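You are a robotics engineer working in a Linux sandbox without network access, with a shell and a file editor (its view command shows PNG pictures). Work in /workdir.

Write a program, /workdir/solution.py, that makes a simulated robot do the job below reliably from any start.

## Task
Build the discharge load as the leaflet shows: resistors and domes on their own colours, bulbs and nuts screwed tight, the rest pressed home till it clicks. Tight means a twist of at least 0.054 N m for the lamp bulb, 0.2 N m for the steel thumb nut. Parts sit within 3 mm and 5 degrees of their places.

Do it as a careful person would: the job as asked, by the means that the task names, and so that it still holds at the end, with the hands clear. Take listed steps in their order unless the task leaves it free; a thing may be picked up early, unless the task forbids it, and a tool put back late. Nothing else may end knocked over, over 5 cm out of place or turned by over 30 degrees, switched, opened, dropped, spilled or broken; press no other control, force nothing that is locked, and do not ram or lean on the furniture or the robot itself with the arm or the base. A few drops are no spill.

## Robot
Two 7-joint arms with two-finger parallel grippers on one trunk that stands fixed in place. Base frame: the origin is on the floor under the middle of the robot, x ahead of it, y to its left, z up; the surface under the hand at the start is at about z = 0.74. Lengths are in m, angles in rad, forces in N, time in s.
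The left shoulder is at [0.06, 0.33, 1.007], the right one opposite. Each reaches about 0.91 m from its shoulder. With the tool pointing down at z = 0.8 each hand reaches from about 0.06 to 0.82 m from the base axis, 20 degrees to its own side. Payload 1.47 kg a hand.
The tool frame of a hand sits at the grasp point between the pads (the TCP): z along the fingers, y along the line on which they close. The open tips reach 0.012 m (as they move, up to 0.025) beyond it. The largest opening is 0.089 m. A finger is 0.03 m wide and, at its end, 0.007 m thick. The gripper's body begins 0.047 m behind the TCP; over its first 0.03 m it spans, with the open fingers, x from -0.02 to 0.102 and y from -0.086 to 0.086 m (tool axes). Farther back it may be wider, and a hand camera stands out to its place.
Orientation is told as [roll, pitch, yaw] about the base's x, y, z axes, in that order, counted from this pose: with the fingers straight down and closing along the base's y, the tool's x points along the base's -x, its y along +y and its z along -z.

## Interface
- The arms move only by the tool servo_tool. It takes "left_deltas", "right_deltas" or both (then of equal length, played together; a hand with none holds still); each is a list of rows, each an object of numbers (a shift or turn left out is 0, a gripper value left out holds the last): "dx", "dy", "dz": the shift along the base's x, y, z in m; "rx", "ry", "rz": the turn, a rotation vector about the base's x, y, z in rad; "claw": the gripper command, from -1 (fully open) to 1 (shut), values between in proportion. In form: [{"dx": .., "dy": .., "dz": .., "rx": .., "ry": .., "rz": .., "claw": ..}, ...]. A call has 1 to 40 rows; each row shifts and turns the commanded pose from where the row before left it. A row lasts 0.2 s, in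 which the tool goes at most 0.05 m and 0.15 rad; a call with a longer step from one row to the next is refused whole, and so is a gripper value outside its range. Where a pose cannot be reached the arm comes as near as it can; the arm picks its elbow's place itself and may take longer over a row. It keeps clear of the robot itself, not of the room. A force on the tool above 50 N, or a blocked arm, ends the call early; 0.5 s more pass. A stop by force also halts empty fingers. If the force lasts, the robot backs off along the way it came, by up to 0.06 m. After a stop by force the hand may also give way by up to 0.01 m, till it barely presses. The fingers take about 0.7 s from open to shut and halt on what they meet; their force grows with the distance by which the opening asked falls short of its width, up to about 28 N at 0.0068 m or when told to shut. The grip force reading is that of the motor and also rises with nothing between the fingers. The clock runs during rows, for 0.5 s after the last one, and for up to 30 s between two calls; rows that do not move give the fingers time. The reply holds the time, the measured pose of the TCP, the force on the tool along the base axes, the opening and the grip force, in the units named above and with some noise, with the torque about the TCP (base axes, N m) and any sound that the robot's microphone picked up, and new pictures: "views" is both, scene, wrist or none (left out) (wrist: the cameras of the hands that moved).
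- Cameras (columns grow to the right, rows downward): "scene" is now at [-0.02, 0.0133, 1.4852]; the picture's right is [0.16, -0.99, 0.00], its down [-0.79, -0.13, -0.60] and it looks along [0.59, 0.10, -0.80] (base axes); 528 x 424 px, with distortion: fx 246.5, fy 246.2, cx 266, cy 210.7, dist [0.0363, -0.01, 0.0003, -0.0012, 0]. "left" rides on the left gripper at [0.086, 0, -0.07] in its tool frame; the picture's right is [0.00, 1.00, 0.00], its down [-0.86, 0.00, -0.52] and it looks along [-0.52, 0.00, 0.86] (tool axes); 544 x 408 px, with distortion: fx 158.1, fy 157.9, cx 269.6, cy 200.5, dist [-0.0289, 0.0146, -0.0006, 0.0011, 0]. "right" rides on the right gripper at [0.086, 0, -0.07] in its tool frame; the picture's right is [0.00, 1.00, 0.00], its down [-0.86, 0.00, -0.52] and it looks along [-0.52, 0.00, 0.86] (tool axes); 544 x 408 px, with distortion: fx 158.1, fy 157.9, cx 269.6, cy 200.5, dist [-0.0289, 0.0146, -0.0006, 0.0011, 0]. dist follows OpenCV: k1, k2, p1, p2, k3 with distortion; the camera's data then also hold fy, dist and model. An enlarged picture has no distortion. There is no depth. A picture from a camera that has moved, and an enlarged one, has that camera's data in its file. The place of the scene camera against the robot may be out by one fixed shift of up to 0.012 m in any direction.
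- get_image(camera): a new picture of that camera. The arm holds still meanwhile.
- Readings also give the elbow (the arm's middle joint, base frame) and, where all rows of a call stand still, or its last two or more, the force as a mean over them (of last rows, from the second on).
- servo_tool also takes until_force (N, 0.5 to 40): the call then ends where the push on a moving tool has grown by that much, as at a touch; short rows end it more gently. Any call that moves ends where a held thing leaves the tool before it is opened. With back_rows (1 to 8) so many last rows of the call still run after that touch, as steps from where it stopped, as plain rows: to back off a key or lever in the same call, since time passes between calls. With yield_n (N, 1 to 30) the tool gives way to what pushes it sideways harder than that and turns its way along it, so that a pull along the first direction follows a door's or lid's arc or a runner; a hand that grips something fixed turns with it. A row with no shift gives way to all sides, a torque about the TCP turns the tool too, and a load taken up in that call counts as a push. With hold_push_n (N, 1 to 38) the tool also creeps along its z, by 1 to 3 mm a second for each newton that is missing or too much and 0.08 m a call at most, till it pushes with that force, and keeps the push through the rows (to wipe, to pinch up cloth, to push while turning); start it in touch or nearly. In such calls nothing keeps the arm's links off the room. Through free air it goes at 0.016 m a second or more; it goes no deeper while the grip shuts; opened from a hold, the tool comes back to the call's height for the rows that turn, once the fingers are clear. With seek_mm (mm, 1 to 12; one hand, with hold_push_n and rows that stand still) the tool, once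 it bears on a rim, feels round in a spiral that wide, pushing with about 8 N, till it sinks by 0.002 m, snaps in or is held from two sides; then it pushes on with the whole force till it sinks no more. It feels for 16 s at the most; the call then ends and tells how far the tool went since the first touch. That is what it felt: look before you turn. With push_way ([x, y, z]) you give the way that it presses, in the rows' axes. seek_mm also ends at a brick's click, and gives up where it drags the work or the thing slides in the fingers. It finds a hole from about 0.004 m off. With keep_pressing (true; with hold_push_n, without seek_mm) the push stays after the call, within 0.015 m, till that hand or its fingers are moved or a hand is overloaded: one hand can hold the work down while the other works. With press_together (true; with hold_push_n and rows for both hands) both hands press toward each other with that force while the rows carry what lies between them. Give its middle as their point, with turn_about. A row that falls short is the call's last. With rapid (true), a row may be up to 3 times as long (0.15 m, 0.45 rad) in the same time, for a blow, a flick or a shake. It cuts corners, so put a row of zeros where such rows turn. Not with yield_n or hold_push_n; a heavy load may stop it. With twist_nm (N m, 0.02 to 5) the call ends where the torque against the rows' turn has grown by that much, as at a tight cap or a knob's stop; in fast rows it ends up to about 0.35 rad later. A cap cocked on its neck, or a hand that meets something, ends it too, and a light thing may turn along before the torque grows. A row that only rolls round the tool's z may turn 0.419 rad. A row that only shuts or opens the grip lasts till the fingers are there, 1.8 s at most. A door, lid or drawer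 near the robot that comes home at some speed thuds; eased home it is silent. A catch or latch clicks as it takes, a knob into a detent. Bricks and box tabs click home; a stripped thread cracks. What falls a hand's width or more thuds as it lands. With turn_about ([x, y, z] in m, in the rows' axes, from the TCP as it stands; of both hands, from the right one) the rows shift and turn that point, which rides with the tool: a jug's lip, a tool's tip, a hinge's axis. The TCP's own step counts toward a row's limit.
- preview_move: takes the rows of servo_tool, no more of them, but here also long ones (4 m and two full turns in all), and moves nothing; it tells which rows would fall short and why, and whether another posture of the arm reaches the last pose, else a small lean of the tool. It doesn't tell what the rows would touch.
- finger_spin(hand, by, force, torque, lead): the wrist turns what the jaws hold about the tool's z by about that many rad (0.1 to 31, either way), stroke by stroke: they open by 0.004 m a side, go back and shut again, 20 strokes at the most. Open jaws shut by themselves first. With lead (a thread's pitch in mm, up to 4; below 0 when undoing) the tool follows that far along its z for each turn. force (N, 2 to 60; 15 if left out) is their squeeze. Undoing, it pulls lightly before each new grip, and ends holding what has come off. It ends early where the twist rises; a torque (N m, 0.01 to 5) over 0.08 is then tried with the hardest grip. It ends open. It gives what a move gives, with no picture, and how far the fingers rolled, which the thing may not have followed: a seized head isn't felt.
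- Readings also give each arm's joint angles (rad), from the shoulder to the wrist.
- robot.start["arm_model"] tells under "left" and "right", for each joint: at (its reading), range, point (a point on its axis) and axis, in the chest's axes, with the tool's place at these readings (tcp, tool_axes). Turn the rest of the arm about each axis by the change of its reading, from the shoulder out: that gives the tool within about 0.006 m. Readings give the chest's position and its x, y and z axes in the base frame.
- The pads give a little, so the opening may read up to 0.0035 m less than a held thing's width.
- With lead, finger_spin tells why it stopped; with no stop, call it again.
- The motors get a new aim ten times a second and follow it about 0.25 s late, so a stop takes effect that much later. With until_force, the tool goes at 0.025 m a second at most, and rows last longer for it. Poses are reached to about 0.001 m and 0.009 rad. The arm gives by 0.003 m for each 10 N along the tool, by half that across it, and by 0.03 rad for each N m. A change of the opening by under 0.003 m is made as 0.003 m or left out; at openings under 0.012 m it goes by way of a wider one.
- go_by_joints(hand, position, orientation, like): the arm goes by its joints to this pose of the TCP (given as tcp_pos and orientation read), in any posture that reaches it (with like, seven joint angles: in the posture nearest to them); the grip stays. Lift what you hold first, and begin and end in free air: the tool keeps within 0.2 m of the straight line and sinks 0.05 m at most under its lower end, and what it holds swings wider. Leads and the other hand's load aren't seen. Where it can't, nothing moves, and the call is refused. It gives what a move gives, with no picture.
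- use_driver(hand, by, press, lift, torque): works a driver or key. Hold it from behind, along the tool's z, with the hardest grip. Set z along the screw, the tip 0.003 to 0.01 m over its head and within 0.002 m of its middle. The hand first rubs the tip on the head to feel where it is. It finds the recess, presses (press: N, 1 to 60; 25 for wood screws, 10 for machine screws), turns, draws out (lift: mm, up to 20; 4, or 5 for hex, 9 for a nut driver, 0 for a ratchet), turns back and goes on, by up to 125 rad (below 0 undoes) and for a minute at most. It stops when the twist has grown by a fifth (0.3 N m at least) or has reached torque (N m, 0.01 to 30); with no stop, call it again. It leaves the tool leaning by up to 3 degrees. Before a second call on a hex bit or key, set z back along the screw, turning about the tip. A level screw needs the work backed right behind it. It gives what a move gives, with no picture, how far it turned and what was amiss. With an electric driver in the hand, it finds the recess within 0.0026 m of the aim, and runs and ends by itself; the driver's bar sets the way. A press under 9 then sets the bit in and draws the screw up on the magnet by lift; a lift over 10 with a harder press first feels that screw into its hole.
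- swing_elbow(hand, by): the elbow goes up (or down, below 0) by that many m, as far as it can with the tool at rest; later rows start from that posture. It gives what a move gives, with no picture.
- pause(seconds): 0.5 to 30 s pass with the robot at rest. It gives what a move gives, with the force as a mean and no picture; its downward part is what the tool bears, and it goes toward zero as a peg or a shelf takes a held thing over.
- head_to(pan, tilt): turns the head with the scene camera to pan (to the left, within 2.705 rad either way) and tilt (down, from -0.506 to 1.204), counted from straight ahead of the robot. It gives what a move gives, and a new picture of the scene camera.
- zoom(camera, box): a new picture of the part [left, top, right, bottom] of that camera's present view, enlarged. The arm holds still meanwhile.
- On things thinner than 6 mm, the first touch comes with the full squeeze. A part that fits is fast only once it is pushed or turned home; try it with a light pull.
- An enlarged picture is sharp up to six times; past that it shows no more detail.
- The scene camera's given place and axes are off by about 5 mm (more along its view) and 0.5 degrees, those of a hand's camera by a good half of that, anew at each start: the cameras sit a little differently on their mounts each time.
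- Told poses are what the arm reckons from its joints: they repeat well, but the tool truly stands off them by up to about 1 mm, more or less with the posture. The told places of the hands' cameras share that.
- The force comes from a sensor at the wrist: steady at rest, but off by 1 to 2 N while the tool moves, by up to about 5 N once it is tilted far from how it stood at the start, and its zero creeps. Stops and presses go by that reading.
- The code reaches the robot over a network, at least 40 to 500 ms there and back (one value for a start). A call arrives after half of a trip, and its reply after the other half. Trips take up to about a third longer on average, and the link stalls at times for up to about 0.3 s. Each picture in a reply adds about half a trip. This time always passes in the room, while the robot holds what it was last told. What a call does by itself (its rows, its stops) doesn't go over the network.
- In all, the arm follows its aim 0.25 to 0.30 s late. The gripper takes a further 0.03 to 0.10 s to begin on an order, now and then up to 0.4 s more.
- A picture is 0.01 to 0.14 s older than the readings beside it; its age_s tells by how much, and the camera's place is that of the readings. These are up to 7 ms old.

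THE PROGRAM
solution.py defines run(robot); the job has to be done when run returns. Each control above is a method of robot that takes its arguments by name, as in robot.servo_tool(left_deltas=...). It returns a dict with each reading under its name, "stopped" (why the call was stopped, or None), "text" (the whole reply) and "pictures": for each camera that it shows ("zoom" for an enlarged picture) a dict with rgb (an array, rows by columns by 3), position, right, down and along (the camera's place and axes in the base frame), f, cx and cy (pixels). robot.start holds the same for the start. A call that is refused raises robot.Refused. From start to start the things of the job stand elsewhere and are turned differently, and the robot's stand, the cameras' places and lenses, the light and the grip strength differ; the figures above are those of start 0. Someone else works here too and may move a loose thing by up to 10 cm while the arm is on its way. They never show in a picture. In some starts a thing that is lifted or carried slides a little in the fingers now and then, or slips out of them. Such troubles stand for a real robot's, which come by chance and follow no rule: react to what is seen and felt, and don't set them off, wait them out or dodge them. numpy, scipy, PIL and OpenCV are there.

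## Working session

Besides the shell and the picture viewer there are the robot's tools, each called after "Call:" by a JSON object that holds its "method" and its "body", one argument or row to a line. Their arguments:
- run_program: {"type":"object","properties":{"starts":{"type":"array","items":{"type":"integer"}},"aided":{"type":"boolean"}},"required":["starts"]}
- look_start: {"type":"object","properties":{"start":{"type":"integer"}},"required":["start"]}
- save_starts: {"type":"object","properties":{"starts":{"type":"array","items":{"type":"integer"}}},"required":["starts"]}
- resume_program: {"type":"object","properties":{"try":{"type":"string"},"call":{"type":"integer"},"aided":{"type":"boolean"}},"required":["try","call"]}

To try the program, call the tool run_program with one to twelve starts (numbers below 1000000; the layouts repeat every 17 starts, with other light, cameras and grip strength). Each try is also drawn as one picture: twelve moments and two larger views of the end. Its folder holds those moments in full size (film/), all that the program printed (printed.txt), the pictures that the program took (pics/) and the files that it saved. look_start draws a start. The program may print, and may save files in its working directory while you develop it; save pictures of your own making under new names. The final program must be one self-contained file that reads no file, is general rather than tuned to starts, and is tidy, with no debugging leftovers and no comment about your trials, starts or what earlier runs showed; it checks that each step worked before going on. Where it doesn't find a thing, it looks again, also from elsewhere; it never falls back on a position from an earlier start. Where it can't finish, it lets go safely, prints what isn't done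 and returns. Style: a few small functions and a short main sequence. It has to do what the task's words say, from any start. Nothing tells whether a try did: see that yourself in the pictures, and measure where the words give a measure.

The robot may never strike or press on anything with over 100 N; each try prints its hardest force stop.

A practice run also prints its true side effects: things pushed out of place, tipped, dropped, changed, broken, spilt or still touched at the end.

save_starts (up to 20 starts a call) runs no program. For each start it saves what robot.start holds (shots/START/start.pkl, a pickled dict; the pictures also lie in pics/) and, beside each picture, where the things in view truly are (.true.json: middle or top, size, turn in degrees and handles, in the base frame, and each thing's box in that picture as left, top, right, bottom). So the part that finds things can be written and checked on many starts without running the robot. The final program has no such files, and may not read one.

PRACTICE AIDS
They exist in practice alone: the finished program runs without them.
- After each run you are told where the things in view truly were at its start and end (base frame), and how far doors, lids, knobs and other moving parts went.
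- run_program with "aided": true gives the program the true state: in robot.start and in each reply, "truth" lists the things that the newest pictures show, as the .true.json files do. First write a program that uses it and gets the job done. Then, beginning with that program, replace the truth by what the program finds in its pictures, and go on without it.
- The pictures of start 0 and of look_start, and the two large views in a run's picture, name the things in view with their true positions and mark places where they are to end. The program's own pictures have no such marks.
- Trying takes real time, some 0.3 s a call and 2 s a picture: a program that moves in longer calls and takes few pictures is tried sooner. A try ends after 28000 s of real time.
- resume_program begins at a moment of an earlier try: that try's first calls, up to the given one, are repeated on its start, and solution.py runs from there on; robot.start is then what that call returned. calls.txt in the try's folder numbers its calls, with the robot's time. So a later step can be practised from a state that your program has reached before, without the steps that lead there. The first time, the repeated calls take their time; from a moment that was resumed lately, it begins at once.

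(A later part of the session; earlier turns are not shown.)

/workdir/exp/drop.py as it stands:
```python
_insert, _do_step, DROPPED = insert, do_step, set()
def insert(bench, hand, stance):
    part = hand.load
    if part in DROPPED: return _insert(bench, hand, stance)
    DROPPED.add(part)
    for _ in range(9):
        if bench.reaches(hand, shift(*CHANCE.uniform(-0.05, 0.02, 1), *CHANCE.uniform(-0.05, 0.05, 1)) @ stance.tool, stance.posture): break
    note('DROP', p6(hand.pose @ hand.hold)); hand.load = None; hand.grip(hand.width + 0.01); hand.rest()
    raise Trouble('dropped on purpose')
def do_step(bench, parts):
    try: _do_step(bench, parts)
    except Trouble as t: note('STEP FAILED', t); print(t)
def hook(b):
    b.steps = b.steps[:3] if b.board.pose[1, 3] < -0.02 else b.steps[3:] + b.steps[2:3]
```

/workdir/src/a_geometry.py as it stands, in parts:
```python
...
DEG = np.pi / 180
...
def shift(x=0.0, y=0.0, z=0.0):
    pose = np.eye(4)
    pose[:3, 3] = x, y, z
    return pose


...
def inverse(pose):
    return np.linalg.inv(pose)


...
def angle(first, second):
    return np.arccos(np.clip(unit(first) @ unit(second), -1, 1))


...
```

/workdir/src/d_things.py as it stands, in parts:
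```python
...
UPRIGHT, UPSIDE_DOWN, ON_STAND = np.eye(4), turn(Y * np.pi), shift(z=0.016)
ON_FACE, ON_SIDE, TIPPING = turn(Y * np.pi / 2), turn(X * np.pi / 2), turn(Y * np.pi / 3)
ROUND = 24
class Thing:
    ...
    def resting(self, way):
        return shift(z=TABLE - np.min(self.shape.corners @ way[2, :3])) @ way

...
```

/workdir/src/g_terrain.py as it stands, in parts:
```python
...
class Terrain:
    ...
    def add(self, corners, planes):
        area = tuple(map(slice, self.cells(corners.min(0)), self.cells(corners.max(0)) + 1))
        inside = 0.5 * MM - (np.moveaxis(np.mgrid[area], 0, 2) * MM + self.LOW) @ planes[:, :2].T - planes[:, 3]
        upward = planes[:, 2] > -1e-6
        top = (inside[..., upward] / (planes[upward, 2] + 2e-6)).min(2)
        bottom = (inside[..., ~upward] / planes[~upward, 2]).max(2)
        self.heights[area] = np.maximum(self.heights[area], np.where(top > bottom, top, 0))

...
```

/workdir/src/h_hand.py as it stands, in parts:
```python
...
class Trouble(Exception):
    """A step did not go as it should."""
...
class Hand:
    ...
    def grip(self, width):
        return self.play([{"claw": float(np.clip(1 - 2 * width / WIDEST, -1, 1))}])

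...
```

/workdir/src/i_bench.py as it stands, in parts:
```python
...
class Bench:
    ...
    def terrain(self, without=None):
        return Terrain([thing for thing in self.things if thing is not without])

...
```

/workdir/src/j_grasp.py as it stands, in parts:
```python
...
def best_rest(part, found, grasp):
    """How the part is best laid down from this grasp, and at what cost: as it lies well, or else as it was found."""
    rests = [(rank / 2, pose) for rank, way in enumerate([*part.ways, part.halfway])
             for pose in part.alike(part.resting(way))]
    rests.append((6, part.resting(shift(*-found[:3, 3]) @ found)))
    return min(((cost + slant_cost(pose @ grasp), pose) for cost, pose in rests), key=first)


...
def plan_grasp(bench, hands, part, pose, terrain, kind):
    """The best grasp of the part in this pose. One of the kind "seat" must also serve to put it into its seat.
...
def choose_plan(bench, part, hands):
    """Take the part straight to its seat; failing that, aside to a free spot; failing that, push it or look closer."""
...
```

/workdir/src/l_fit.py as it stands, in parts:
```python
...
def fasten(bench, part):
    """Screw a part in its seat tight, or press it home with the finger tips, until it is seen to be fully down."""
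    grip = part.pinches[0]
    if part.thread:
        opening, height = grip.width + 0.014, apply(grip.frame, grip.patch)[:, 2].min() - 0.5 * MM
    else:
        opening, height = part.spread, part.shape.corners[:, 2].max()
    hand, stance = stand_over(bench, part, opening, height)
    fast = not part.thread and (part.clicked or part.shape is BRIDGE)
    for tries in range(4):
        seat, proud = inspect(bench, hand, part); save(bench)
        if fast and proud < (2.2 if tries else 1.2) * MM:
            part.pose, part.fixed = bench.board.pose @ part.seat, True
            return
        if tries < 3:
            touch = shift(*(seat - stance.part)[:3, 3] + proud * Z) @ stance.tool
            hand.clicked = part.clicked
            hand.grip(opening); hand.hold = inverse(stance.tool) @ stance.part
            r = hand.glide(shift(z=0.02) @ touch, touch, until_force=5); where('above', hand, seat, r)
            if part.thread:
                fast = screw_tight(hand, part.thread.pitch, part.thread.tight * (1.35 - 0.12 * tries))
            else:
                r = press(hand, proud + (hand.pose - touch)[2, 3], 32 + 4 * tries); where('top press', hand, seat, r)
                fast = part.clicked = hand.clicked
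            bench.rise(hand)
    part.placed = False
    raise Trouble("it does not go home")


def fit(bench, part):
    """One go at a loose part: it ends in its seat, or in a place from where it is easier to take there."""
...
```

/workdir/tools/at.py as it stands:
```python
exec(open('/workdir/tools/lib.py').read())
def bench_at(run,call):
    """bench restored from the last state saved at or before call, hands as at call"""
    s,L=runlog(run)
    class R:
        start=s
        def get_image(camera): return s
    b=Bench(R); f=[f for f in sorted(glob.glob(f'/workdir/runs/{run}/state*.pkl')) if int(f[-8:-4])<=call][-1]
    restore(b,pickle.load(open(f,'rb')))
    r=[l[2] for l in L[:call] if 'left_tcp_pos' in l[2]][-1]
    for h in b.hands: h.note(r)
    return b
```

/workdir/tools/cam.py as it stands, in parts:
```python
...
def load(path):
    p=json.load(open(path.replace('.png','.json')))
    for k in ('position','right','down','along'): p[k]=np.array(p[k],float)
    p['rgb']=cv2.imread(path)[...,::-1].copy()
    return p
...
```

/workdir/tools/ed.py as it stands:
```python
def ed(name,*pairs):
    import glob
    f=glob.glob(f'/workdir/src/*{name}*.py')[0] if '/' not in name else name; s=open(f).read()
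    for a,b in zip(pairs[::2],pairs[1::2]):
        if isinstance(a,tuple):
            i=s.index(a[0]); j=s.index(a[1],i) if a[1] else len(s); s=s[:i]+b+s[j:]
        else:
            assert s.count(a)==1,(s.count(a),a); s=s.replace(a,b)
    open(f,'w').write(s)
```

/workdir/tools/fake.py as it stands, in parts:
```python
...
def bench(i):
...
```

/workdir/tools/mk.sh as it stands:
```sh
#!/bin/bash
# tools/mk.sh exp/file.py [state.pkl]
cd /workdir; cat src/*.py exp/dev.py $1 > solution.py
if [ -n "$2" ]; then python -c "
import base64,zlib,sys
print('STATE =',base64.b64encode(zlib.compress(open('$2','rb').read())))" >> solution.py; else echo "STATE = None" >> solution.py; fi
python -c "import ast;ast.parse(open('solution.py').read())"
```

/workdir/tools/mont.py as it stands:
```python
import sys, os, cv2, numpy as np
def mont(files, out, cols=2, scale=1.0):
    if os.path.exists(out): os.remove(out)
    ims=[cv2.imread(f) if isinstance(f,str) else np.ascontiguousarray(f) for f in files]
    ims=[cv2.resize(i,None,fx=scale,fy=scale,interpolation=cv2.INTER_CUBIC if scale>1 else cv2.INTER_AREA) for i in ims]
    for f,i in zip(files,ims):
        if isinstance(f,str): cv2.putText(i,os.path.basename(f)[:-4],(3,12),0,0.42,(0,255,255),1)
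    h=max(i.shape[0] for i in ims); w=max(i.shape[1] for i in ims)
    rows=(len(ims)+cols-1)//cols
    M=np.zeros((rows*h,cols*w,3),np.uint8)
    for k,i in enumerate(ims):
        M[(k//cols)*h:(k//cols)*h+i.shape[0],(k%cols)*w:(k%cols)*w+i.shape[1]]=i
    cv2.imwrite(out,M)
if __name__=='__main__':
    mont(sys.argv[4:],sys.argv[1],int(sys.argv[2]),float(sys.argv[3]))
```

```bash
cd /workdir && cat > tmp/e1.py <<'E'
exec(open('/workdir/tools/ed.py').read())
ed('l_fit',
"""                hand.clicked = part.clicked
""","",
"""            hand.grip(opening); hand.hold""","""            hand.clicked = part.clicked
            hand.grip(opening); hand.hold""")
E
python tmp/e1.py; grep -n "def fasten" -A30 src/l_fit.py | tail -18; tools/mk.sh exp/drop.py
```

```text
195-            return
196-        if tries < 3:
197-            touch = shift(*(seat - stance.part)[:3, 3] + proud * Z) @ stance.tool
198-            hand.clicked = part.clicked
199-            hand.grip(opening); hand.hold = inverse(stance.tool) @ stance.part
200-            r = hand.glide(shift(z=0.02) @ touch, touch, until_force=5); where('above', hand, seat, r)
201-            if part.thread:
202-                fast = screw_tight(hand, part.thread.pitch, part.thread.tight * (1.35 - 0.12 * tries))
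203-            else:
204-                r = press(hand, proud + (hand.pose - touch)[2, 3], 32 + 4 * tries); where('top press', hand, seat, r)
205-                fast = part.clicked = hand.clicked
206-            bench.rise(hand)
207-    part.placed = False
208-    raise Trouble("it does not go home")
209-
210-
211-def fit(bench, part):
212-    """One go at a loose part: it ends in its seat, or in a place from where it is easier to take there."""
```

Call:
{"method": "run_program", "body": {
  "starts": [92,94,98,101,95,91],
  "aided": true
}}

```text
start 92: the program ran to its end; ended at 2534 s after 1099 calls; force stops 1, the hardest at 50 N; side effects: none; picture: runs/036_start92/film.png
truly, at the start (base frame, m): fan bridge middle [0.811, 0.34, 0.761], turned -58.0 degrees; green power resistor middle [0.464, 0.031, 0.749], turned -100.0 degrees; brown power resistor middle [0.435, 0.198, 0.749], turned 57.0 degrees; blue power resistor middle [0.454, 0.487, 0.749], turned -74.0 degrees; cooling fan middle [0.679, 0.561, 0.752], turned 41.0 degrees; fan guard middle [0.551, 0.439, 0.748], turned 145.0 degrees; cartridge fuse middle [0.56, -0.433, 0.747], turned 122.0 degrees; lamp bulb middle [0.658, -0.317, 0.751], turned 11.0 degrees; red lamp dome middle [0.421, -0.323, 0.758], turned 123.0 degrees; link plug middle [0.69, -0.359, 0.746], turned 75.0 degrees; steel thumb nut middle [0.725, 0.054, 0.746], turned 153.0 degrees; cartridge fuse middle [0.681, -0.301, 0.747], turned 85.0 degrees; lamp bulb middle [0.425, -0.124, 0.751], turned -106.0 degrees; green lamp dome middle [0.351, -0.11, 0.758], turned 144.0 degrees; link plug middle [0.399, -0.246, 0.746], turned 167.0 degrees; steel thumb nut middle [0.679, -0.414, 0.746],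 turned 79.0 degrees
truly, at the end (base frame, m): fan bridge middle [0.603, 0.122, 0.812], turned -90.0 degrees; green power resistor middle [0.274, 0.066, 0.749], turned -101.0 degrees; brown power resistor middle [0.435, 0.198, 0.749], turned 57.0 degrees; blue power resistor middle [0.454, 0.487, 0.749], turned -74.0 degrees; cooling fan middle [0.603, 0.122, 0.825], turned 90.0 degrees; fan guard middle [0.603, 0.122, 0.839], turned 76.0 degrees; cartridge fuse middle [0.562, -0.432, 0.747], turned 122.0 degrees; lamp bulb middle [0.658, -0.317, 0.751], turned 11.0 degrees; red lamp dome middle [0.647, -0.005, 0.797], turned -150.0 degrees; link plug middle [0.553, -0.113, 0.783], turned 90.0 degrees; steel thumb nut middle [0.603, 0.05, 0.818], turned 83.0 degrees; cartridge fuse middle [0.681, -0.301, 0.747], turned 85.0 degrees; lamp bulb middle [0.408, -0.122, 0.751], turned -146.0 degrees; green lamp dome middle [0.647, -0.061, 0.797], turned 160.0 degrees; link plug middle [0.591, -0.113, 0.783], turned 90.0 degrees; steel thumb nut middle [0.601, 0.176, 0.818], turned 124.0 degrees
thumb nut: the fingers cannot get at it

start 94: the program ran to its end; ended at 2675 s after 1250 calls; force stops 0; side effects: load nut1 on the floor; picture: runs/036_start94/film.png
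truly, at the start (base frame, m): fan bridge middle [0.708, 0.345, 0.761], turned -98.0 degrees; green power resistor middle [0.432, 0.266, 0.749], turned -45.0 degrees; brown power resistor middle [0.453, 0.138, 0.749], turned -39.0 degrees; blue power resistor middle [0.451, 0.415, 0.749], turned -116.0 degrees; cooling fan middle [0.565, 0.447, 0.752], turned -81.0 degrees; fan guard middle [0.661, 0.529, 0.748], turned -145.0 degrees; cartridge fuse middle [0.813, -0.254, 0.747], turned 89.0 degrees; lamp bulb middle [0.523, -0.175, 0.754], turned 141.0 degrees; red lamp dome middle [0.539, -0.451, 0.758], turned 147.0 degrees; link plug middle [0.803, -0.155, 0.746], turned 165.0 degrees; steel thumb nut middle [0.69, -0.351, 0.746], turned -37.0 degrees; cartridge fuse middle [0.423, -0.281, 0.747], turned 14.0 degrees; lamp bulb middle [0.8, -0.412, 0.751], turned -134.0 degrees; green lamp dome middle [0.422, -0.077, 0.758], turned 50.0 degrees; link plug middle [0.408, -0.208, 0.746], turned 16.0 degrees; steel thumb nut middle [0.856, -0.376, 0.746], turned -175.0 degrees
truly, at the end (base frame, m): fan bridge middle [0.603, 0.122, 0.812], turned 90.0 degrees; green power resistor middle [0.432, 0.266, 0.749], turned -45.0 degrees; brown power resistor middle [0.389, 0.06, 0.749], turned -39.0 degrees; blue power resistor middle [0.451, 0.415, 0.749], turned -116.0 degrees; cooling fan middle [0.603, 0.122, 0.825], turned -90.0 degrees; fan guard middle [0.603, 0.122, 0.839], turned -156.0 degrees; cartridge fuse middle [0.813, -0.254, 0.747], turned 89.0 degrees; lamp bulb middle [0.506, -0.175, 0.753], turned -166.0 degrees; red lamp dome middle [0.647, -0.005, 0.797], turned 6.0 degrees; link plug middle [0.553, -0.113, 0.783], turned 90.0 degrees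; steel thumb nut middle [0.049, -0.246, 0.006], turned 39.0 degrees; cartridge fuse middle [0.423, -0.281, 0.747], turned 14.0 degrees; lamp bulb middle [0.8, -0.412, 0.751], turned -134.0 degrees; green lamp dome middle [0.647, -0.061, 0.797], turned -104.0 degrees; link plug middle [0.591, -0.113, 0.783], turned 90.0 degrees; steel thumb nut middle [0.603, 0.05, 0.818], turned -178.0 degrees
thumb nut: it does not look like that part

start 98: the program ran to its end; ended at 4609 s after 2066 calls; force stops 0; side effects: load guard on the floor; load nut1 on the floor; load link2 on the floor; picture: runs/036_start98/film.png
truly, at the start (base frame, m): fan bridge middle [0.695, 0.32, 0.761], turned -81.0 degrees; green power resistor middle [0.633, 0.508, 0.749], turned -54.0 degrees; brown power resistor middle [0.458, 0.413, 0.749], turned -103.0 degrees; blue power resistor middle [0.423, 0.125, 0.749], turned -47.0 degrees; cooling fan middle [0.546, 0.485, 0.752], turned 88.0 degrees; fan guard middle [0.4, 0.24, 0.748], turned 79.0 degrees; cartridge fuse middle [0.49, -0.399, 0.747], turned 109.0 degrees; lamp bulb middle [0.668, -0.231, 0.751], turned -75.0 degrees; red lamp dome middle [0.75, -0.276, 0.758], turned 149.0 degrees; link plug middle [0.556, -0.478, 0.746], turned 18.0 degrees; steel thumb nut middle [0.442, -0.089, 0.746], turned -22.0 degrees; cartridge fuse middle [0.736, -0.006, 0.747], turned -75.0 degrees; lamp bulb middle [0.382, -0.275, 0.751], turned 14.0 degrees; green lamp dome middle [0.754, -0.463, 0.758], turned 90.0 degrees; link plug middle [0.764, -0.346, 0.746], turned 58.0 degrees; steel thumb nut middle [0.826, -0.21, 0.746], turned 152.0 degrees
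truly, at the end (base frame, m): fan bridge middle [0.602, 0.122, 0.812], turned 90.0 degrees; green power resistor middle [0.633, 0.508, 0.749], turned -54.0 degrees; brown power resistor middle [0.458, 0.413, 0.749], turned -103.0 degrees; blue power resistor middle [0.408, 0.111, 0.749], turned -47.0 degrees; cooling fan middle [0.602, 0.122, 0.825], turned -179.0 degrees; fan guard middle [0.116, 0.555, 0.008], turned 76.0 degrees; cartridge fuse middle [0.49, -0.399, 0.747], turned 109.0 degrees; lamp bulb middle [0.668, -0.231, 0.751], turned -75.0 degrees; red lamp dome middle [0.647, -0.005, 0.797], turned 55.0 degrees; link plug middle [0.553, -0.113, 0.783], turned 90.0 degrees; steel thumb nut middle [-1.083, -1.042, 0.013], turned -31.0 degrees; cartridge fuse middle [0.736, -0.006, 0.747], turned -75.0 degrees; lamp bulb middle [0.382, -0.275, 0.751], turned 14.0 degrees; green lamp dome middle [0.647, -0.061, 0.797], turned 148.0 degrees; link plug middle [-0.177, -0.479, 0.006], turned -172.0 degrees; steel thumb nut middle [0.603, 0.05, 0.818], turned -22.0 degrees
thumb nut: the fingers cannot get at it
fan guard: it does not look like that part
link plug: it is no longer where it was

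start 101: the program ran to its end; ended at 2892 s after 1328 calls; force stops 1, the hardest at 50 N; side effects: load nut2 on the floor; picture: runs/036_start101/film.png
truly, at the start (base frame, m): fan bridge middle [0.72, 0.429, 0.761], turned -81.0 degrees; green power resistor middle [0.391, 0.46, 0.749], turned -61.0 degrees; brown power resistor middle [0.517, 0.277, 0.749], turned -24.0 degrees; blue power resistor middle [0.689, 0.581, 0.749], turned 167.0 degrees; cooling fan middle [0.522, 0.637, 0.752], turned -172.0 degrees; fan guard middle [0.902, 0.343, 0.748], turned 138.0 degrees; cartridge fuse middle [0.518, 0.148, 0.747], turned 179.0 degrees; lamp bulb middle [0.431, 0.015, 0.751], turned -84.0 degrees; red lamp dome middle [0.461, -0.371, 0.758], turned -11.0 degrees; link plug middle [0.689, -0.173, 0.754], turned 101.0 degrees; steel thumb nut middle [0.842, -0.321, 0.746], turned 35.0 degrees; cartridge fuse middle [0.827, -0.232, 0.747], turned -25.0 degrees; lamp bulb middle [0.6, -0.361, 0.751], turned 111.0 degrees; green lamp dome middle [0.779, -0.357, 0.758], turned -65.0 degrees; link plug middle [0.753, -0.19, 0.746], turned 41.0 degrees; steel thumb nut middle [0.468, -0.259, 0.746], turned -50.0 degrees
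truly, at the end (base frame, m): fan bridge middle [0.653, 0.222, 0.812], turned -91.0 degrees; green power resistor middle [0.391, 0.46, 0.749], turned -61.0 degrees; brown power resistor middle [0.522, 0.287, 0.749], turned -30.0 degrees; blue power resistor middle [0.689, 0.581, 0.749], turned 167.0 degrees; cooling fan middle [0.653, 0.222, 0.825], turned -1.0 degrees; fan guard middle [0.653, 0.222, 0.839], turned 123.0 degrees; cartridge fuse middle [0.518, 0.148, 0.747], turned 179.0 degrees; lamp bulb middle [0.431, 0.015, 0.751], turned -84.0 degrees; red lamp dome middle [0.697, 0.095, 0.797], turned 166.0 degrees; link plug middle [0.603, -0.013, 0.783], turned 90.0 degrees; steel thumb nut middle [0.653, 0.294, 0.818], turned -178.0 degrees; cartridge fuse middle [0.827, -0.232, 0.747], turned -25.0 degrees; lamp bulb middle [0.6, -0.361, 0.751], turned 111.0 degrees; green lamp dome middle [0.697, 0.039, 0.797], turned -147.0 degrees; link plug middle [0.641, -0.013, 0.783], turned -90.0 degrees; steel thumb nut middle [0.414, -1.474, 0.013], turned 168.0 degrees
thumb nut: the left arm has no free way

start 95: the program ran to its end; ended at 4205 s after 2099 calls; force stops 0; side effects: load blue on the floor; picture: runs/036_start95/film.png
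truly, at the start (base frame, m): fan bridge middle [0.694, 0.22, 0.761], turned -89.0 degrees; green power resistor middle [0.703, -0.045, 0.749], turned -78.0 degrees; brown power resistor middle [0.76, 0.242, 0.749], turned -90.0 degrees; blue power resistor middle [0.477, 0.125, 0.749], turned -71.0 degrees; cooling fan middle [0.548, 0.289, 0.752], turned -103.0 degrees; fan guard middle [0.432, -0.12, 0.748], turned 38.0 degrees; cartridge fuse middle [0.634, -0.606, 0.747], turned -164.0 degrees; lamp bulb middle [0.739, -0.143, 0.751], turned 74.0 degrees; red lamp dome middle [0.352, -0.32, 0.758], turned -109.0 degrees; link plug middle [0.564, -0.587, 0.746], turned 88.0 degrees; steel thumb nut middle [0.765, -0.419, 0.746], turned -1.0 degrees; cartridge fuse middle [0.766, -0.227, 0.747], turned -77.0 degrees; lamp bulb middle [0.451, -0.264, 0.751], turned 74.0 degrees; green lamp dome middle [0.843, -0.522, 0.758], turned -96.0 degrees; link plug middle [0.694, -0.408, 0.746], turned -9.0 degrees; steel thumb nut middle [0.668, -0.501, 0.746], turned -6.0 degrees
truly, at the end (base frame, m): fan bridge middle [0.694, 0.22, 0.761], turned -89.0 degrees; green power resistor middle [0.637, -0.028, 0.779], turned -90.0 degrees; brown power resistor middle [0.603, -0.028, 0.779], turned 90.0 degrees; blue power resistor middle [0.185, 0.261, 0.009], turned 25.0 degrees; cooling fan middle [0.548, 0.289, 0.752], turned -103.0 degrees; fan guard middle [0.431, -0.12, 0.748], turned 38.0 degrees; cartridge fuse middle [0.584, -0.175, 0.78], turned -90.0 degrees; lamp bulb middle [0.647, -0.211, 0.794], turned 57.0 degrees; red lamp dome middle [0.352, -0.32, 0.758], turned -109.0 degrees; link plug middle [0.591, -0.263, 0.783], turned 90.0 degrees; steel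 thumb nut middle [0.765, -0.419, 0.746], turned -1.0 degrees; cartridge fuse middle [0.569, -0.177, 0.786], turned -90.0 degrees; lamp bulb middle [0.647, -0.155, 0.794], turned -121.0 degrees; green lamp dome middle [0.843, -0.522, 0.758], turned -96.0 degrees; link plug middle [0.553, -0.263, 0.784], turned 90.0 degrees; steel thumb nut middle [0.668, -0.501, 0.746], turned -6.0 degrees
blue resistor: it does not look like that part
fuse: it does not look like that part

start 91: the program ran to its end; ended at 4149 s after 1760 calls; force stops 0; side effects: none; picture: runs/036_start91/film.png
truly, at the start (base frame, m): fan bridge middle [0.78, 0.227, 0.761], turned -79.0 degrees; green power resistor middle [0.468, 0.139, 0.749], turned 58.0 degrees; brown power resistor middle [0.426, 0.371, 0.749], turned 130.0 degrees; blue power resistor middle [0.446, 0.293, 0.749], turned 180.0 degrees; cooling fan middle [0.478, 0.508, 0.752], turned -56.0 degrees; fan guard middle [0.556, 0.388, 0.748], turned 7.0 degrees; cartridge fuse middle [0.488, -0.42, 0.747], turned 119.0 degrees; lamp bulb middle [0.518, -0.499, 0.751], turned -15.0 degrees; red lamp dome middle [0.771, -0.443, 0.758], turned 0.0 degrees; link plug middle [0.659, -0.54, 0.746], turned 80.0 degrees; steel thumb nut middle [0.708, -0.051, 0.746], turned 171.0 degrees; cartridge fuse middle [0.698, -0.307, 0.747], turned 107.0 degrees; lamp bulb middle [0.526, -0.336, 0.759], turned -4.0 degrees; green lamp dome middle [0.688, -0.444, 0.758], turned -90.0 degrees; link plug middle [0.881, -0.4, 0.746], turned -22.0 degrees; steel thumb nut middle [0.742, -0.375, 0.746], turned -9.0 degrees
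truly, at the end (base frame, m): fan bridge middle [0.336, -0.066, 0.745], turned 114.0 degrees; green power resistor middle [0.468, 0.139, 0.749], turned 58.0 degrees; brown power resistor middle [0.426, 0.371, 0.749], turned 130.0 degrees; blue power resistor middle [0.446, 0.293, 0.749], turned 180.0 degrees; cooling fan middle [0.609, 0.073, 0.774], turned 91.0 degrees; fan guard middle [0.609, 0.073, 0.79], turned -107.0 degrees; cartridge fuse middle [0.488, -0.42, 0.747], turned 119.0 degrees; lamp bulb middle [0.518, -0.499, 0.751], turned -15.0 degrees; red lamp dome middle [0.647, -0.055, 0.797], turned 16.0 degrees; link plug middle [0.553, -0.163, 0.783], turned -90.0 degrees; steel thumb nut middle [0.641, -0.008, 0.768], turned -177.0 degrees; cartridge fuse middle [0.698, -0.307, 0.747], turned 107.0 degrees; lamp bulb middle [0.526, -0.335, 0.759], turned 53.0 degrees; green lamp dome middle [0.647, -0.111, 0.797], turned 82.0 degrees; link plug middle [0.591, -0.163, 0.783], turned -90.0 degrees; steel thumb nut middle [0.603, 0.144, 0.818], turned 61.0 degrees
fan bridge: dropped on purpose
thumb nut: it does not look like that part
fan: it is not in its seat
fan guard: it does not look like that part
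```

```bash
cd /workdir; cat > tmp/sl.py <<'E'
import pickle,glob,re,numpy as np
tot=0;picks=0
for d in sorted(glob.glob('runs/0[1-3]*')):
    try: s,L=pickle.load(open(d+'/log.pkl','rb')); N=open(d+'/notes.txt').read().splitlines()
    except Exception: continue
    name=''; picks+=sum('] width' in l for l in N)
    for j,l in enumerate(N):
        if '=====' in l: name=l.split('===== ')[1]
        if 'TROUBLE it slipped' in l:
            c=int(l[1:l.index(']')]); n,kw,r,_=L[c-1]; h=kw.get('hand') or ('left' if 'left_deltas' in kw else 'right')
            tries=sum(('===== '+name) in m for m in N[j:])
            print(d[5:],name,n[:5],np.round(r[h+'_tcp_pos'],2).tolist(),'more tries',tries); tot+=1
print(tot,picks)
E
python tmp/sl.py
```

```text
010_start34 blue resistor 2 go_by [0.55, 0.29, 0.85] more tries 3
010_start34 blue resistor 2 servo [0.51, 0.33, 0.83] more tries 2
012_start51 relay 7 go_by [0.39, -0.08, 0.8] more tries 0
019_start51 link plug 8 go_by [0.46, -0.17, 0.85] more tries 7
020_start53 bulb 3 servo [0.79, -0.32, 0.82] more tries 4
020_start53 link plug 8 servo [0.61, -0.26, 0.86] more tries 2
021_start52 thumb nut 14 go_by [0.69, -0.26, 0.86] more tries 4
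035_start75 relay 7 go_by [0.68, -0.16, 0.87] more tries 1
036_start101 fan guard 17 go_by [0.89, 0.57, 0.84] more tries 1
036_start91 link plug 8 go_by [0.49, -0.22, 0.83] more tries 2
036_start94 fan 16 go_by [0.63, 0.42, 0.87] more tries 1
036_start95 relay 7 go_by [0.42, -0.01, 0.8] more tries 2
12 814
```

```bash
cd /workdir && python tools/b.py 036_start91 | grep "bridge" | sed 's/ S0.00//g' | cut -c1-150; grep -n "plan fan bridge\|refined fan bridge" runs/036_start91/notes.txt | sed -n 4,18p | cut -c1-190; python tools/b.py 036_start92 | grep "nut 15" | sed 's/ S0.00//g' | cut -c1-170 | head -5; python tools/b.py 036_start95 | grep "fuse 6" | sed 's/ S0.00//g' | cut -c1-170 | head -8
```

```text
374 fan bridge 13: seat1.2l R0.49/d2 seat1.3l !dropped on purpose
395 fan bridge 13: S0.59 seat5.7l R0.39 push12.3l R0.46
424 fan bridge 13: aside10.1l R0.45 aside11.1l R0.50
449 fan bridge 13: aside6.8l R0.43 aside6.8l
466 fan bridge 13: aside6.8l R0.48/d2 aside6.7l
483 fan bridge 13: aside6.8l R0.48 aside6.8l
500 fan bridge 13: aside6.8l R0.51/d1 aside6.7l
517 fan bridge 13: aside6.8l R0.48 aside6.8l
534 fan bridge 13: aside6.8l R0.51 aside6.8l
551 fan bridge 13: aside6.8l R0.47/d1 aside6.8l
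568 fan bridge 13: aside6.8l R0.49/d1 aside6.7l
585 fan bridge 13: push5.9l R0.47/d1 push5.9l
STEP FAILED fan bridge: dropped on purpose
143:[405] plan fan bridge seat 5.7 l w68+3.0 tilt 37/38 skew -0.00 hold [-29.  -0.   5.]
144:[415] refined fan bridge [ 719.8   74.7  745.9   -6.3 -179.3   -0.9] [0.39 0.69 0.39 0.7  0.51 0.39] 
145:[415] plan fan bridge push 12.3 l w0+0.0 tilt 25/25 skew 0.00 hold [-22.   0.  22.] stroke [-5.  10.9  0. ]
146:[420] refined fan bridge [719.8  74.6 745.9   6.3 179.8  -0.1] [0.46 0.63 0.46 0.63 0.51 0.46] 
149:[424] plan fan bridge aside 10.1 l w68+3.0 tilt 15/15 skew 0.00 hold [-33.   0.  12.]
150:[434] refined fan bridge [ 719.9   80.9  745.8   -8.  -179.4    0.2] [0.45 0.66 0.44 0.66 0.32 0.44] 
151:[434] plan fan bridge aside 11.1 l w68+3.0 tilt -15/-15 skew -0.00 hold [33.  0. 11.]
152:[439] refined fan bridge [719.8  80.8 745.5   8.  179.6   0. ] [0.5  0.7  0.5  0.7  0.32 0.5 ] 
157:[449] plan fan bridge aside 6.8 l w68+3.0 tilt 0/0 skew 0.00 hold [ 0.  0. 16.]
158:[458] refined fan bridge [ 371.6  -50.   745.2 -171.5   53.9   -0.5] [0.43 0.58 0.43 0.58 0.48 0.43] 
159:[458] plan fan bridge aside 6.8 l w68+3.0 tilt -0/-0 skew -0.00 hold [ 0.  0. 16.]
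164:[466] plan fan bridge aside 6.8 l w68+3.0 tilt 0/0 skew 0.00 hold [ 0.  0. 16.]
165:[475] refined fan bridge [371.3 -49.2 745.9 -83.1 159.5  -0.1] [0.48 0.7  0.48 0.71 0.3  0.47] TRUE bridge d=[-1.3  0.2 -0.9] tilt 180 yaw 145.0 own 180
166:[475] plan fan bridge aside 6.7 l w68+3.0 tilt 0/0 skew -0.00 hold [-0.  0. 16.]
171:[483] plan fan bridge aside 6.8 l w68+3.0 tilt 0/0 skew 0.00 hold [ 0.  0. 16.]
493 thumb nut 15: seat2.5r R0.68/d1 seat2.5r R0.63/d1 !dropped on purpose
517 thumb nut 15: S0.63 seat3.5r nw seat3.7r R0.25/d14 seat4.6r R0.49/d6 seat4.5r R0.25/d7 !the fingers did not get down to 
546 thumb nut 15: seat4.2r seat3.7r R0.32/d11 aside4.5r !the fingers did not get down to 
558 thumb nut 15: aside4.9r R0.48/d14 seat4.4r R0.29/d5 seat4.7r !the fingers did not get down to 
576 thumb nut 15: push5.5r push4.6r R0.41/d15 aside5.2r R0.31/d8 push4.6r R0.40/d12 aside6.1r R0.52/d6 seat6.7r !it does not keep still
1259 fuse 6: seat4.9r R0.52/d1 seat4.7r !dropped on purpose
1279 fuse 6: S0.17 aside4.4r R0.19/d53 !it does not look like that part
1346 fuse 6: aside5.0r R0.18/d53 !it does not look like that part
1353 fuse 6: S0.17 aside4.2r R0.16/d40 !it does not look like that part
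1420 fuse 6: aside3.4r R0.14/d58 !it does not look like that part
1431 fuse 6: S0.08 seat16.9r nw R0.14/d74 !it does not look like that part
1498 fuse 6: seat18.3r R0.12/d31 !it does not look like that part
1507 fuse 6: S0.06 push6.3r R0.21/d34 !it does not look like that part
```

```bash
cd /workdir && cat > tmp/e1.py <<'E'
exec(open('/workdir/tools/ed.py').read())
ed('j_grasp',"rests.append((6, part","rests.append((6 + 8 * part.moves, part")
E
python tmp/e1.py; cat > tmp/g7.py <<'E'
exec(open('/workdir/tools/at.py').read())
note=print
b=bench_at('036_start91',466)
b.parts[13].pose=None
for k in (12,13,14,16,17,10):
    part=b.parts[k]; old=part.pose
    for way in (UPSIDE_DOWN,ON_FACE):
        part.pose=shift(.37,-.05)@part.resting(way); part.moves=1; part.fixed=False
        try:
            p=choose_plan(b,part,b.hands); c,r=best_rest(part,part.pose,inverse(p.start.part)@p.start.tool); print('    rest tilt',round(angle(r[:3,2],Z)/DEG),round(c,1))
        except Trouble as e: print(e)
    part.pose=old
E
python tmp/g7.py; grep -n "^BRIDGE\|^GUARD\|^FAN\|^COVER" -A4 src/d_kit.py | cut -c1-170
```

```text
plan fuse cover aside 3.5 r w67+3.0 tilt -45/-45 skew 0.00 hold [ 8.  0. 12.]
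    rest tilt 90 1.5
plan fuse cover seat 3.2 r w67+3.0 tilt -38/53 skew 0.00 hold [-12.   0.  13.]
    rest tilt 0 1.4
plan fan bridge push 4.8 l w0+0.0 tilt 0/0 skew 0.00 hold [-1. 10. 20.] stroke [-40.   0.   0.]
    rest tilt 0 0.0
plan fan bridge seat 5.4 l w68+3.0 tilt -38/53 skew 0.00 hold [16.  0. 32.]
    rest tilt 60 1.1
plan thumb nut aside 6.4 r w25+3.0 tilt -30/-30 skew 0.00 hold [11.  0. 22.]
    rest tilt 90 2.3
plan thumb nut seat 4.2 r w25+3.0 tilt -38/52 skew 0.00 hold [ 6. -0. 20.]
    rest tilt 0 1.4
plan fan aside 3.5 r w60+3.0 tilt -45/-45 skew 0.00 hold [ 8.  0. 15.]
    rest tilt 90 1.5
plan fan seat 3.0 l w60+3.0 tilt -38/53 skew 0.00 hold [0. 0. 1.]
    rest tilt 0 1.4
plan fan guard aside 8.8 l w59+3.0 tilt 60/60 skew -0.00 hold [-9. -0. 18.]
    rest tilt 60 3.0
plan fan guard seat 3.7 l w59+3.0 tilt -38/53 skew 0.00 hold [-2.  0.  8.]
    rest tilt 60 0.6
plan red dome aside 3.4 l w37+3.0 tilt 45/45 skew -0.00 hold [-0. -0.  9.]
    rest tilt 90 2.1
plan red dome seat 3.4 l w37+3.0 tilt -45/45 skew 0.00 hold [ 0. -0. 17.]
    rest tilt 0 1.0
81:COVER = Shape([box("sky", (57.2, 66.1), (-16, 16)), box(None, (52.2, 61.2), flat(-16))], step=2)
82:FAN = Shape([box("black", (60, 60), (-12.5, 12.5), corner=3), rod("white", 9.6, flat(5))], step=2, relief=8)
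83:GUARD = Shape([lathe("white", [(29.5, -2), (29.5, 7), (28.5, 8)]), rod(None, 27, (-8, -2)),
84-               *[rod("grey", radius, flat(8)) for radius in (25, 21.1, 18.9, 16.1, 13.9, 11.1, 8.9)],
85-               rod("white", 6, flat(8))])
86:BRIDGE = Shape([
87-    box("orange", (68, 68), (-5.5, -1.2)), *[box("orange", (30, 50), (-5.5, -1.2), (0, s * 59)) for s in PAIR],
88-    rod(None, 26, flat(-1.2)), *[rod(None, 3.7, flat(-1.2), (0, s * 72), 12) for s in PAIR],
89-    *[box("orange", size, (-1.2, 5.3), (s * x, t * y)) for s, t in CORNERS
90-      for size, x, y in (((3.4, 11), 32.3, 24.6), ((11, 3.4), 24.6, 32.3))],
```

```bash
cd /workdir && sed -i 's|turn(Y \* np.pi / 3)|turn(Y * 75 * DEG)|' src/d_things.py && sed -i 's/for k in (12,13,14,16,17,10)/for k in (13,17)/' tmp/g7.py && python tmp/g7.py; cat > exp/flip.py <<'E'
_insert, _do_step, DROPPED = insert, do_step, set()
def insert(bench, hand, stance):
    part = hand.load
    if part in DROPPED: return _insert(bench, hand, stance)
    raise Trouble('x')
def do_step(bench, parts):
    for part in parts:
        # turn it over with the program's own means
        ways, half = part.ways, part.halfway
        part.ways, part.halfway = [UPSIDE_DOWN], UPSIDE_DOWN @ inverse(half)
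        global choose_plan
        keep = choose_plan
        choose_plan = lambda bench, part, hands: plan_grasp(bench, hands, part, part.pose, bench.terrain(without=part), 'aside')
        try:
            for _ in range(1 if half is TIPPING else 2):
                part.moves = 1; note('===== flip', part.name, 0)
                fit(bench, part)
        except Exception as t: note('FLIP FAILED', repr(t))
        choose_plan = keep
        part.ways, part.halfway, part.moves = ways, half, 0
        DROPPED.add(part)
    try: _do_step(bench, parts)
    except Trouble as t: note('STEP FAILED', t); print(t)
def hook(b):
    b.steps = [[b.parts[k]] for k in (12, 13, 14, 16, 17)]
E
tools/mk.sh exp/flip.py
```

```text
plan fan bridge aside 8.8 l w68+3.0 tilt 45/45 skew 0.00 hold [-30.   0.  -1.]
    rest tilt 75 3.5
plan fan bridge seat 5.4 l w68+3.0 tilt -38/53 skew 0.00 hold [16.  0. 32.]
    rest tilt 0 1.4
plan fan guard aside 7.1 r w59+3.0 tilt -45/-45 skew -0.00 hold [10. -0. 17.]
    rest tilt 75 2.3
plan fan guard seat 3.7 l w59+3.0 tilt -38/53 skew 0.00 hold [-2.  0.  8.]
    rest tilt 75 1.1
```

```bash
cd /workdir && cat > tmp/e1.py <<'E'
exec(open('/workdir/tools/ed.py').read())
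ed('j_grasp',"""    rests = [(rank / 2, pose) for rank, way in enumerate([*part.ways, part.halfway])
""","""    rests = [(cost, pose) for cost, way in (*zip((0, 0.5), part.ways), (2.5, part.halfway))
""")
E
python tmp/e1.py; tools/mk.sh exp/flip.py
```

```text
(no output)
```

Call:
{"method": "run_program", "body": {
  "starts": [91,86],
  "aided": true
}}

```text
start 91: the program ran to its end; ended at 1208 s after 576 calls; force stops 0; side effects: none; picture: runs/037_start91/film.png
truly, at the start (base frame, m): fan bridge middle [0.78, 0.227, 0.761], turned -79.0 degrees; green power resistor middle [0.468, 0.139, 0.749], turned 58.0 degrees; brown power resistor middle [0.426, 0.371, 0.749], turned 130.0 degrees; blue power resistor middle [0.446, 0.293, 0.749], turned 180.0 degrees; cooling fan middle [0.478, 0.508, 0.752], turned -56.0 degrees; fan guard middle [0.556, 0.388, 0.748], turned 7.0 degrees; cartridge fuse middle [0.488, -0.42, 0.747], turned 119.0 degrees; lamp bulb middle [0.518, -0.499, 0.751], turned -15.0 degrees; red lamp dome middle [0.771, -0.443, 0.758], turned 0.0 degrees; link plug middle [0.659, -0.54, 0.746], turned 80.0 degrees; steel thumb nut middle [0.708, -0.051, 0.746], turned 171.0 degrees; cartridge fuse middle [0.698, -0.307, 0.747], turned 107.0 degrees; lamp bulb middle [0.526, -0.336, 0.759], turned -4.0 degrees; green lamp dome middle [0.688, -0.444, 0.758], turned -90.0 degrees; link plug middle [0.881, -0.4, 0.746], turned -22.0 degrees; steel thumb nut middle [0.742, -0.375, 0.746], turned -9.0 degrees
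truly, at the end (base frame, m): 
thumb nut: it does not look like that part

start 86: the program ran to its end; ended at 1651 s after 546 calls; force stops 0; side effects: none; picture: runs/037_start86/film.png
truly, at the start (base frame, m): fan bridge middle [0.696, 0.304, 0.761], turned -90.0 degrees; green power resistor middle [0.505, 0.074, 0.749], turned -98.0 degrees; brown power resistor middle [0.506, 0.374, 0.749], turned 171.0 degrees; blue power resistor middle [0.43, 0.219, 0.749], turned -26.0 degrees; cooling fan middle [0.423, 0.472, 0.752], turned 80.0 degrees; fan guard middle [0.608, 0.421, 0.748], turned -179.0 degrees; cartridge fuse middle [0.755, -0.343, 0.747], turned -171.0 degrees; lamp bulb middle [0.78, -0.229, 0.751], turned -143.0 degrees; red lamp dome middle [0.782, -0.422, 0.758], turned -63.0 degrees; link plug middle [0.486, -0.073, 0.746], turned 83.0 degrees; steel thumb nut middle [0.696, -0.058, 0.746], turned -140.0 degrees; cartridge fuse middle [0.501, -0.199, 0.747], turned 38.0 degrees; lamp bulb middle [0.521, -0.364, 0.759], turned 149.0 degrees; green lamp dome middle [0.851, -0.246, 0.758], turned -51.0 degrees; link plug middle [0.628, -0.296, 0.754], turned -70.0 degrees; steel thumb nut middle [0.68, -0.376, 0.746], turned 130.0 degrees
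truly, at the end (base frame, m): fan bridge middle [0.604, 0.071, 0.812], turned -90.0 degrees; green power resistor middle [0.505, 0.074, 0.749], turned -98.0 degrees; brown power resistor middle [0.506, 0.374, 0.749], turned 171.0 degrees; blue power resistor middle [0.43, 0.219, 0.749], turned -26.0 degrees; cooling fan middle [0.604, 0.071, 0.825], turned 90.0 degrees; fan guard middle [0.604, 0.071, 0.839], turned -21.0 degrees; cartridge fuse middle [0.755, -0.343, 0.747], turned -171.0 degrees; lamp bulb middle [0.78, -0.229, 0.751], turned -143.0 degrees; red lamp dome middle [0.782, -0.422, 0.758], turned -63.0 degrees; link plug middle [0.486, -0.073, 0.746], turned 83.0 degrees; steel thumb nut middle [0.696, -0.058, 0.746], turned -140.0 degrees; cartridge fuse middle [0.501, -0.199, 0.747], turned 38.0 degrees; lamp bulb middle [0.521, -0.364, 0.759], turned 149.0 degrees; green lamp dome middle [0.851, -0.246, 0.758], turned -51.0 degrees; link plug middle [0.628, -0.296, 0.754], turned -70.0 degrees; steel thumb nut middle [0.603, 0.0, 0.818], turned 59.0 degrees
```

```bash
cd /workdir; for s in 91 86; do python tools/b.py 037_start$s | sed 's/ S0.00//g' | cut -c1-130; grep "refined" runs/037_start$s/notes.txt | sed 's/.*refined \(.*\) \[.*\[.*TRUE.*tilt \([0-9]*\).*own \([0-9]*\)/\2:\3/; s/.*refined.*/-/' | tr '\n' ' '; echo; done
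```

```text
61 flip fuse cover 0: R0.73/d126
81 flip fuse cover 0: R0.75/d186
104 fuse cover 12: seat3.5r R0.75/d194 seat3.5r t0.8 *snap I-0.4/0.88
142 flip fan bridge 0: R0.42/d2
159 fan bridge 13: seat1.2l R0.50/d1 seat1.3l t5. I-0./0.56
192 flip thumb nut 0: R0.63/d2 [ the held thing left the tool; the comma]
208 thumb nut 14: S0.61 seat2.0r R0.66/d1 aside8.7r R0.54/d2
243 thumb nut 14: seat7.7r nw nw nw R0.11/d19 !it does not look like that part
259 thumb nut 14: seat7.8r nw nw R0.11/d19 !it does not look like that part
272 thumb nut 14: S0.34 look1.7r R0.23/d67 !it does not look like that part
290 thumb nut 14: look1.5r R0.15/d81 !it does not look like that part
297 thumb nut 14: S0.34 push8.5l R0.32/d104 push13.1l R0.21/d126 !it does not look like that part
321 thumb nut 14: push13.1r R0.17/d120 !it does not look like that part
331 thumb nut 14: S0.32 push8.8r R0.17/d138 !it does not look like that part
349 thumb nut 14: push8.8r R0.14/d116 !it does not look like that part
356 thumb nut 14: S0.31 aside15.5l R0.18/d100 !it does not look like that part
374 thumb nut 14: aside15.8l R0.30/d81 look1.9l !the fingers cannot get at it
381 thumb nut 14: look1.6l R0.23/d119 !it does not look like that part
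STEP FAILED thumb nut: it does not look like that part
390 flip fan 0: R0.79/d1
411 flip fan 0: R0.74/d1 R0.65/d1
434 fan 16: seat3.3l R0.78/d2 seat3.4l t0.9 *snap I0.5/0.84
469 flip fan guard 0: nw nw R0.72/d1
491 fan guard 17: seat6.2l seat2.3l R0.39 aside8.2l R0.64
512 fan guard 17: aside9.1r R0.63 aside9.2r R0.52
539 fan guard 17: seat6.2r nw seat2.5r R0.45/d2 seat2.5r t1.6 *snap I0.6/0.80
real time 1487.3031 in calls 878.7496
90:0 90:90 0:90 0:0 0:0 0:0 180:180 180:180 180:90 180:89 0:81 0:99 0:69 0:69 0:95 0:76 0:110 0:82 0:90 0:61 0:0 90:90 90:90 90:90 0:0 - - - - 3:1 

61 flip fuse cover 0: R0.12/d118
70 fuse cover 12: seat0.8r seat1.0r R0.71/d148 seat1.0r t1.2 *snap I-0.5/0.88
99 flip fan bridge 0: R0.49/d2 R0.54/d2
123 fan bridge 13: seat0.4l R0.44/d1 seat0.4l R0.29/d1 t0.5 I0.2/0.57
159 flip thumb nut 0: R0.70/d2
183 flip thumb nut 0: R0.38
203 thumb nut 14: aside8.3l seat1.6l R0.57/d4 seat2.4l t10.7 I-2.6/0.51 sp sp sp sp sp I-1.2/0.18 !it is not in its seat
243 thumb nut 14: seat2.3l R0.43/d1 aside8.8l R0.27/d1
263 thumb nut 14: aside8.4r R0.54/d2 aside8.3r rf
288 thumb nut 14: seat7.4r seat1.7r R0.56/d1 seat1.7r t6.3 I6.6/0.74 sp sp sp sp sp I0.6/0.77
333 flip fan 0: R0.78/d1
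355 flip fan 0: R0.79/d2
379 fan 16: aside5.6r R0.73/d1 aside5.6r
400 fan 16: seat3.3r R0.81/d1 seat3.3r t1.2 I0.8/0.86 *snap [ the held thing left the tool; the comma] TP I-0.8/0.73
443 flip fan guard 0: R0.72/d2
465 fan guard 17: seat6.2l nw nw seat2.3l R0.38 aside9.1l
483 fan guard 17: aside9.1r R0.60/d1 aside9.0r R0.58/d1
507 fan guard 17: seat6.3r nw nw nw seat2.5r R0.57/d1 seat2.5r t2. *snap I-0.2/0.76
real time 1630.2905 in calls 1356.9659
0:15 90:1 0:0 0:0 0:0 0:1 0:0 - 180:0 180:180 180:173 180:180 0:0 0:0 90:89 180:180 90:90 0:1 - 180:180 180:179 0:0 
```

```bash
cd /workdir && awk -F'[][]' '$2>=232 && $2<=292' runs/037_start91/notes.txt | grep -v "REFUSED" | cut -c1-180; python tools/mont.py tmp/a.png 1 0.7 runs/037_start91/v0259.jpg runs/037_start91/v0290.jpg
```

```text
[233] refined thumb nut [ 715.   -77.5  747.1   -5.5 -179.9    0.1] [0.53 0.62 0.54 0.61 0.83 0.53] TRUE mb nut d=[-1.  -0.5 -1.1] tilt 180 yaw -157.0 own 180
[235] at grasp [-0.   0.4  0.1 -0.1  0.1 -0. ] [0.059 0.969 0.278 1.288 0.391 0.796 1.583] [0.1457 0.9732 0.1346 1.2826 0.5512 0.8144 1.4857]
[236] width 0.025 0.0246
[236] aside [(np.float64(5.0), [360.0, -120.0]), (np.float64(5.0), [360.0, -50.0]), (np.float64(4.9), [360.0, 20.0])]
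[243] ===== thumb nut 14
[243] plan thumb nut seat 7.7 r w25+3.0 tilt 67/-22 skew -0.00 hold [-7. -0. 25.]
[244] NO WAY inf [265.1  50.5 868.6 132.6 -35.6  88.6]
[244] NO WAY inf [286.2 -26.7 868.6 132.6 -35.6  88.6]
[244] NO WAY inf [321.4 107.3 868.6 132.6 -35.6  88.6]
[259] refined thumb nut [353.1  13.1 754.8  22.2  87.6 -23.8] [0.06 0.13 0.11 0.26 0.83 0.1 ] TRUE mb nut d=[-14.1   8.9  -8.8] tilt 180 yaw 104.0 own 90
[259] TROUBLE it does not look like that part
[259] ===== thumb nut 14
[259] plan thumb nut seat 7.8 r w25+3.0 tilt 67/-22 skew -0.00 hold [-7. -0. 25.]
[260] NO WAY inf [286.2 -26.7 868.6 132.6 -35.6  88.6]
[260] NO WAY inf [321.4 107.3 868.6 132.6 -35.6  88.6]
[272] refined thumb nut [352.9  13.2 755.6  22.1  87.6 -23.9] [0.06 0.12 0.11 0.26 0.83 0.11] TRUE mb nut d=[-13.9   8.8  -9.6] tilt 180 yaw 104.0 own 89
[272] TROUBLE it does not look like that part
[272] ===== thumb nut 14
[282] search [603.1  -6.8 770.  -69.   69.5  69. ] 0.3448
[282] plan thumb nut look 1.7 r w25+3.0 tilt 15/15 skew 0.00 hold [-2.  0.  9.]
[290] refined thumb nut [571.1  20.8 784.2  62.6  62.6 -75.4] [0.02 0.07 0.23 0.39 0.29 0.14] TRUE bridge d=[32.9 51.2 27.8] tilt 0 yaw -90.0 own 81
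[290] TROUBLE it does not look like that part
[290] ===== thumb nut 14
[290] plan thumb nut look 1.5 r w25+3.0 tilt 15/15 skew 0.00 hold [-2.  0.  9.]
```

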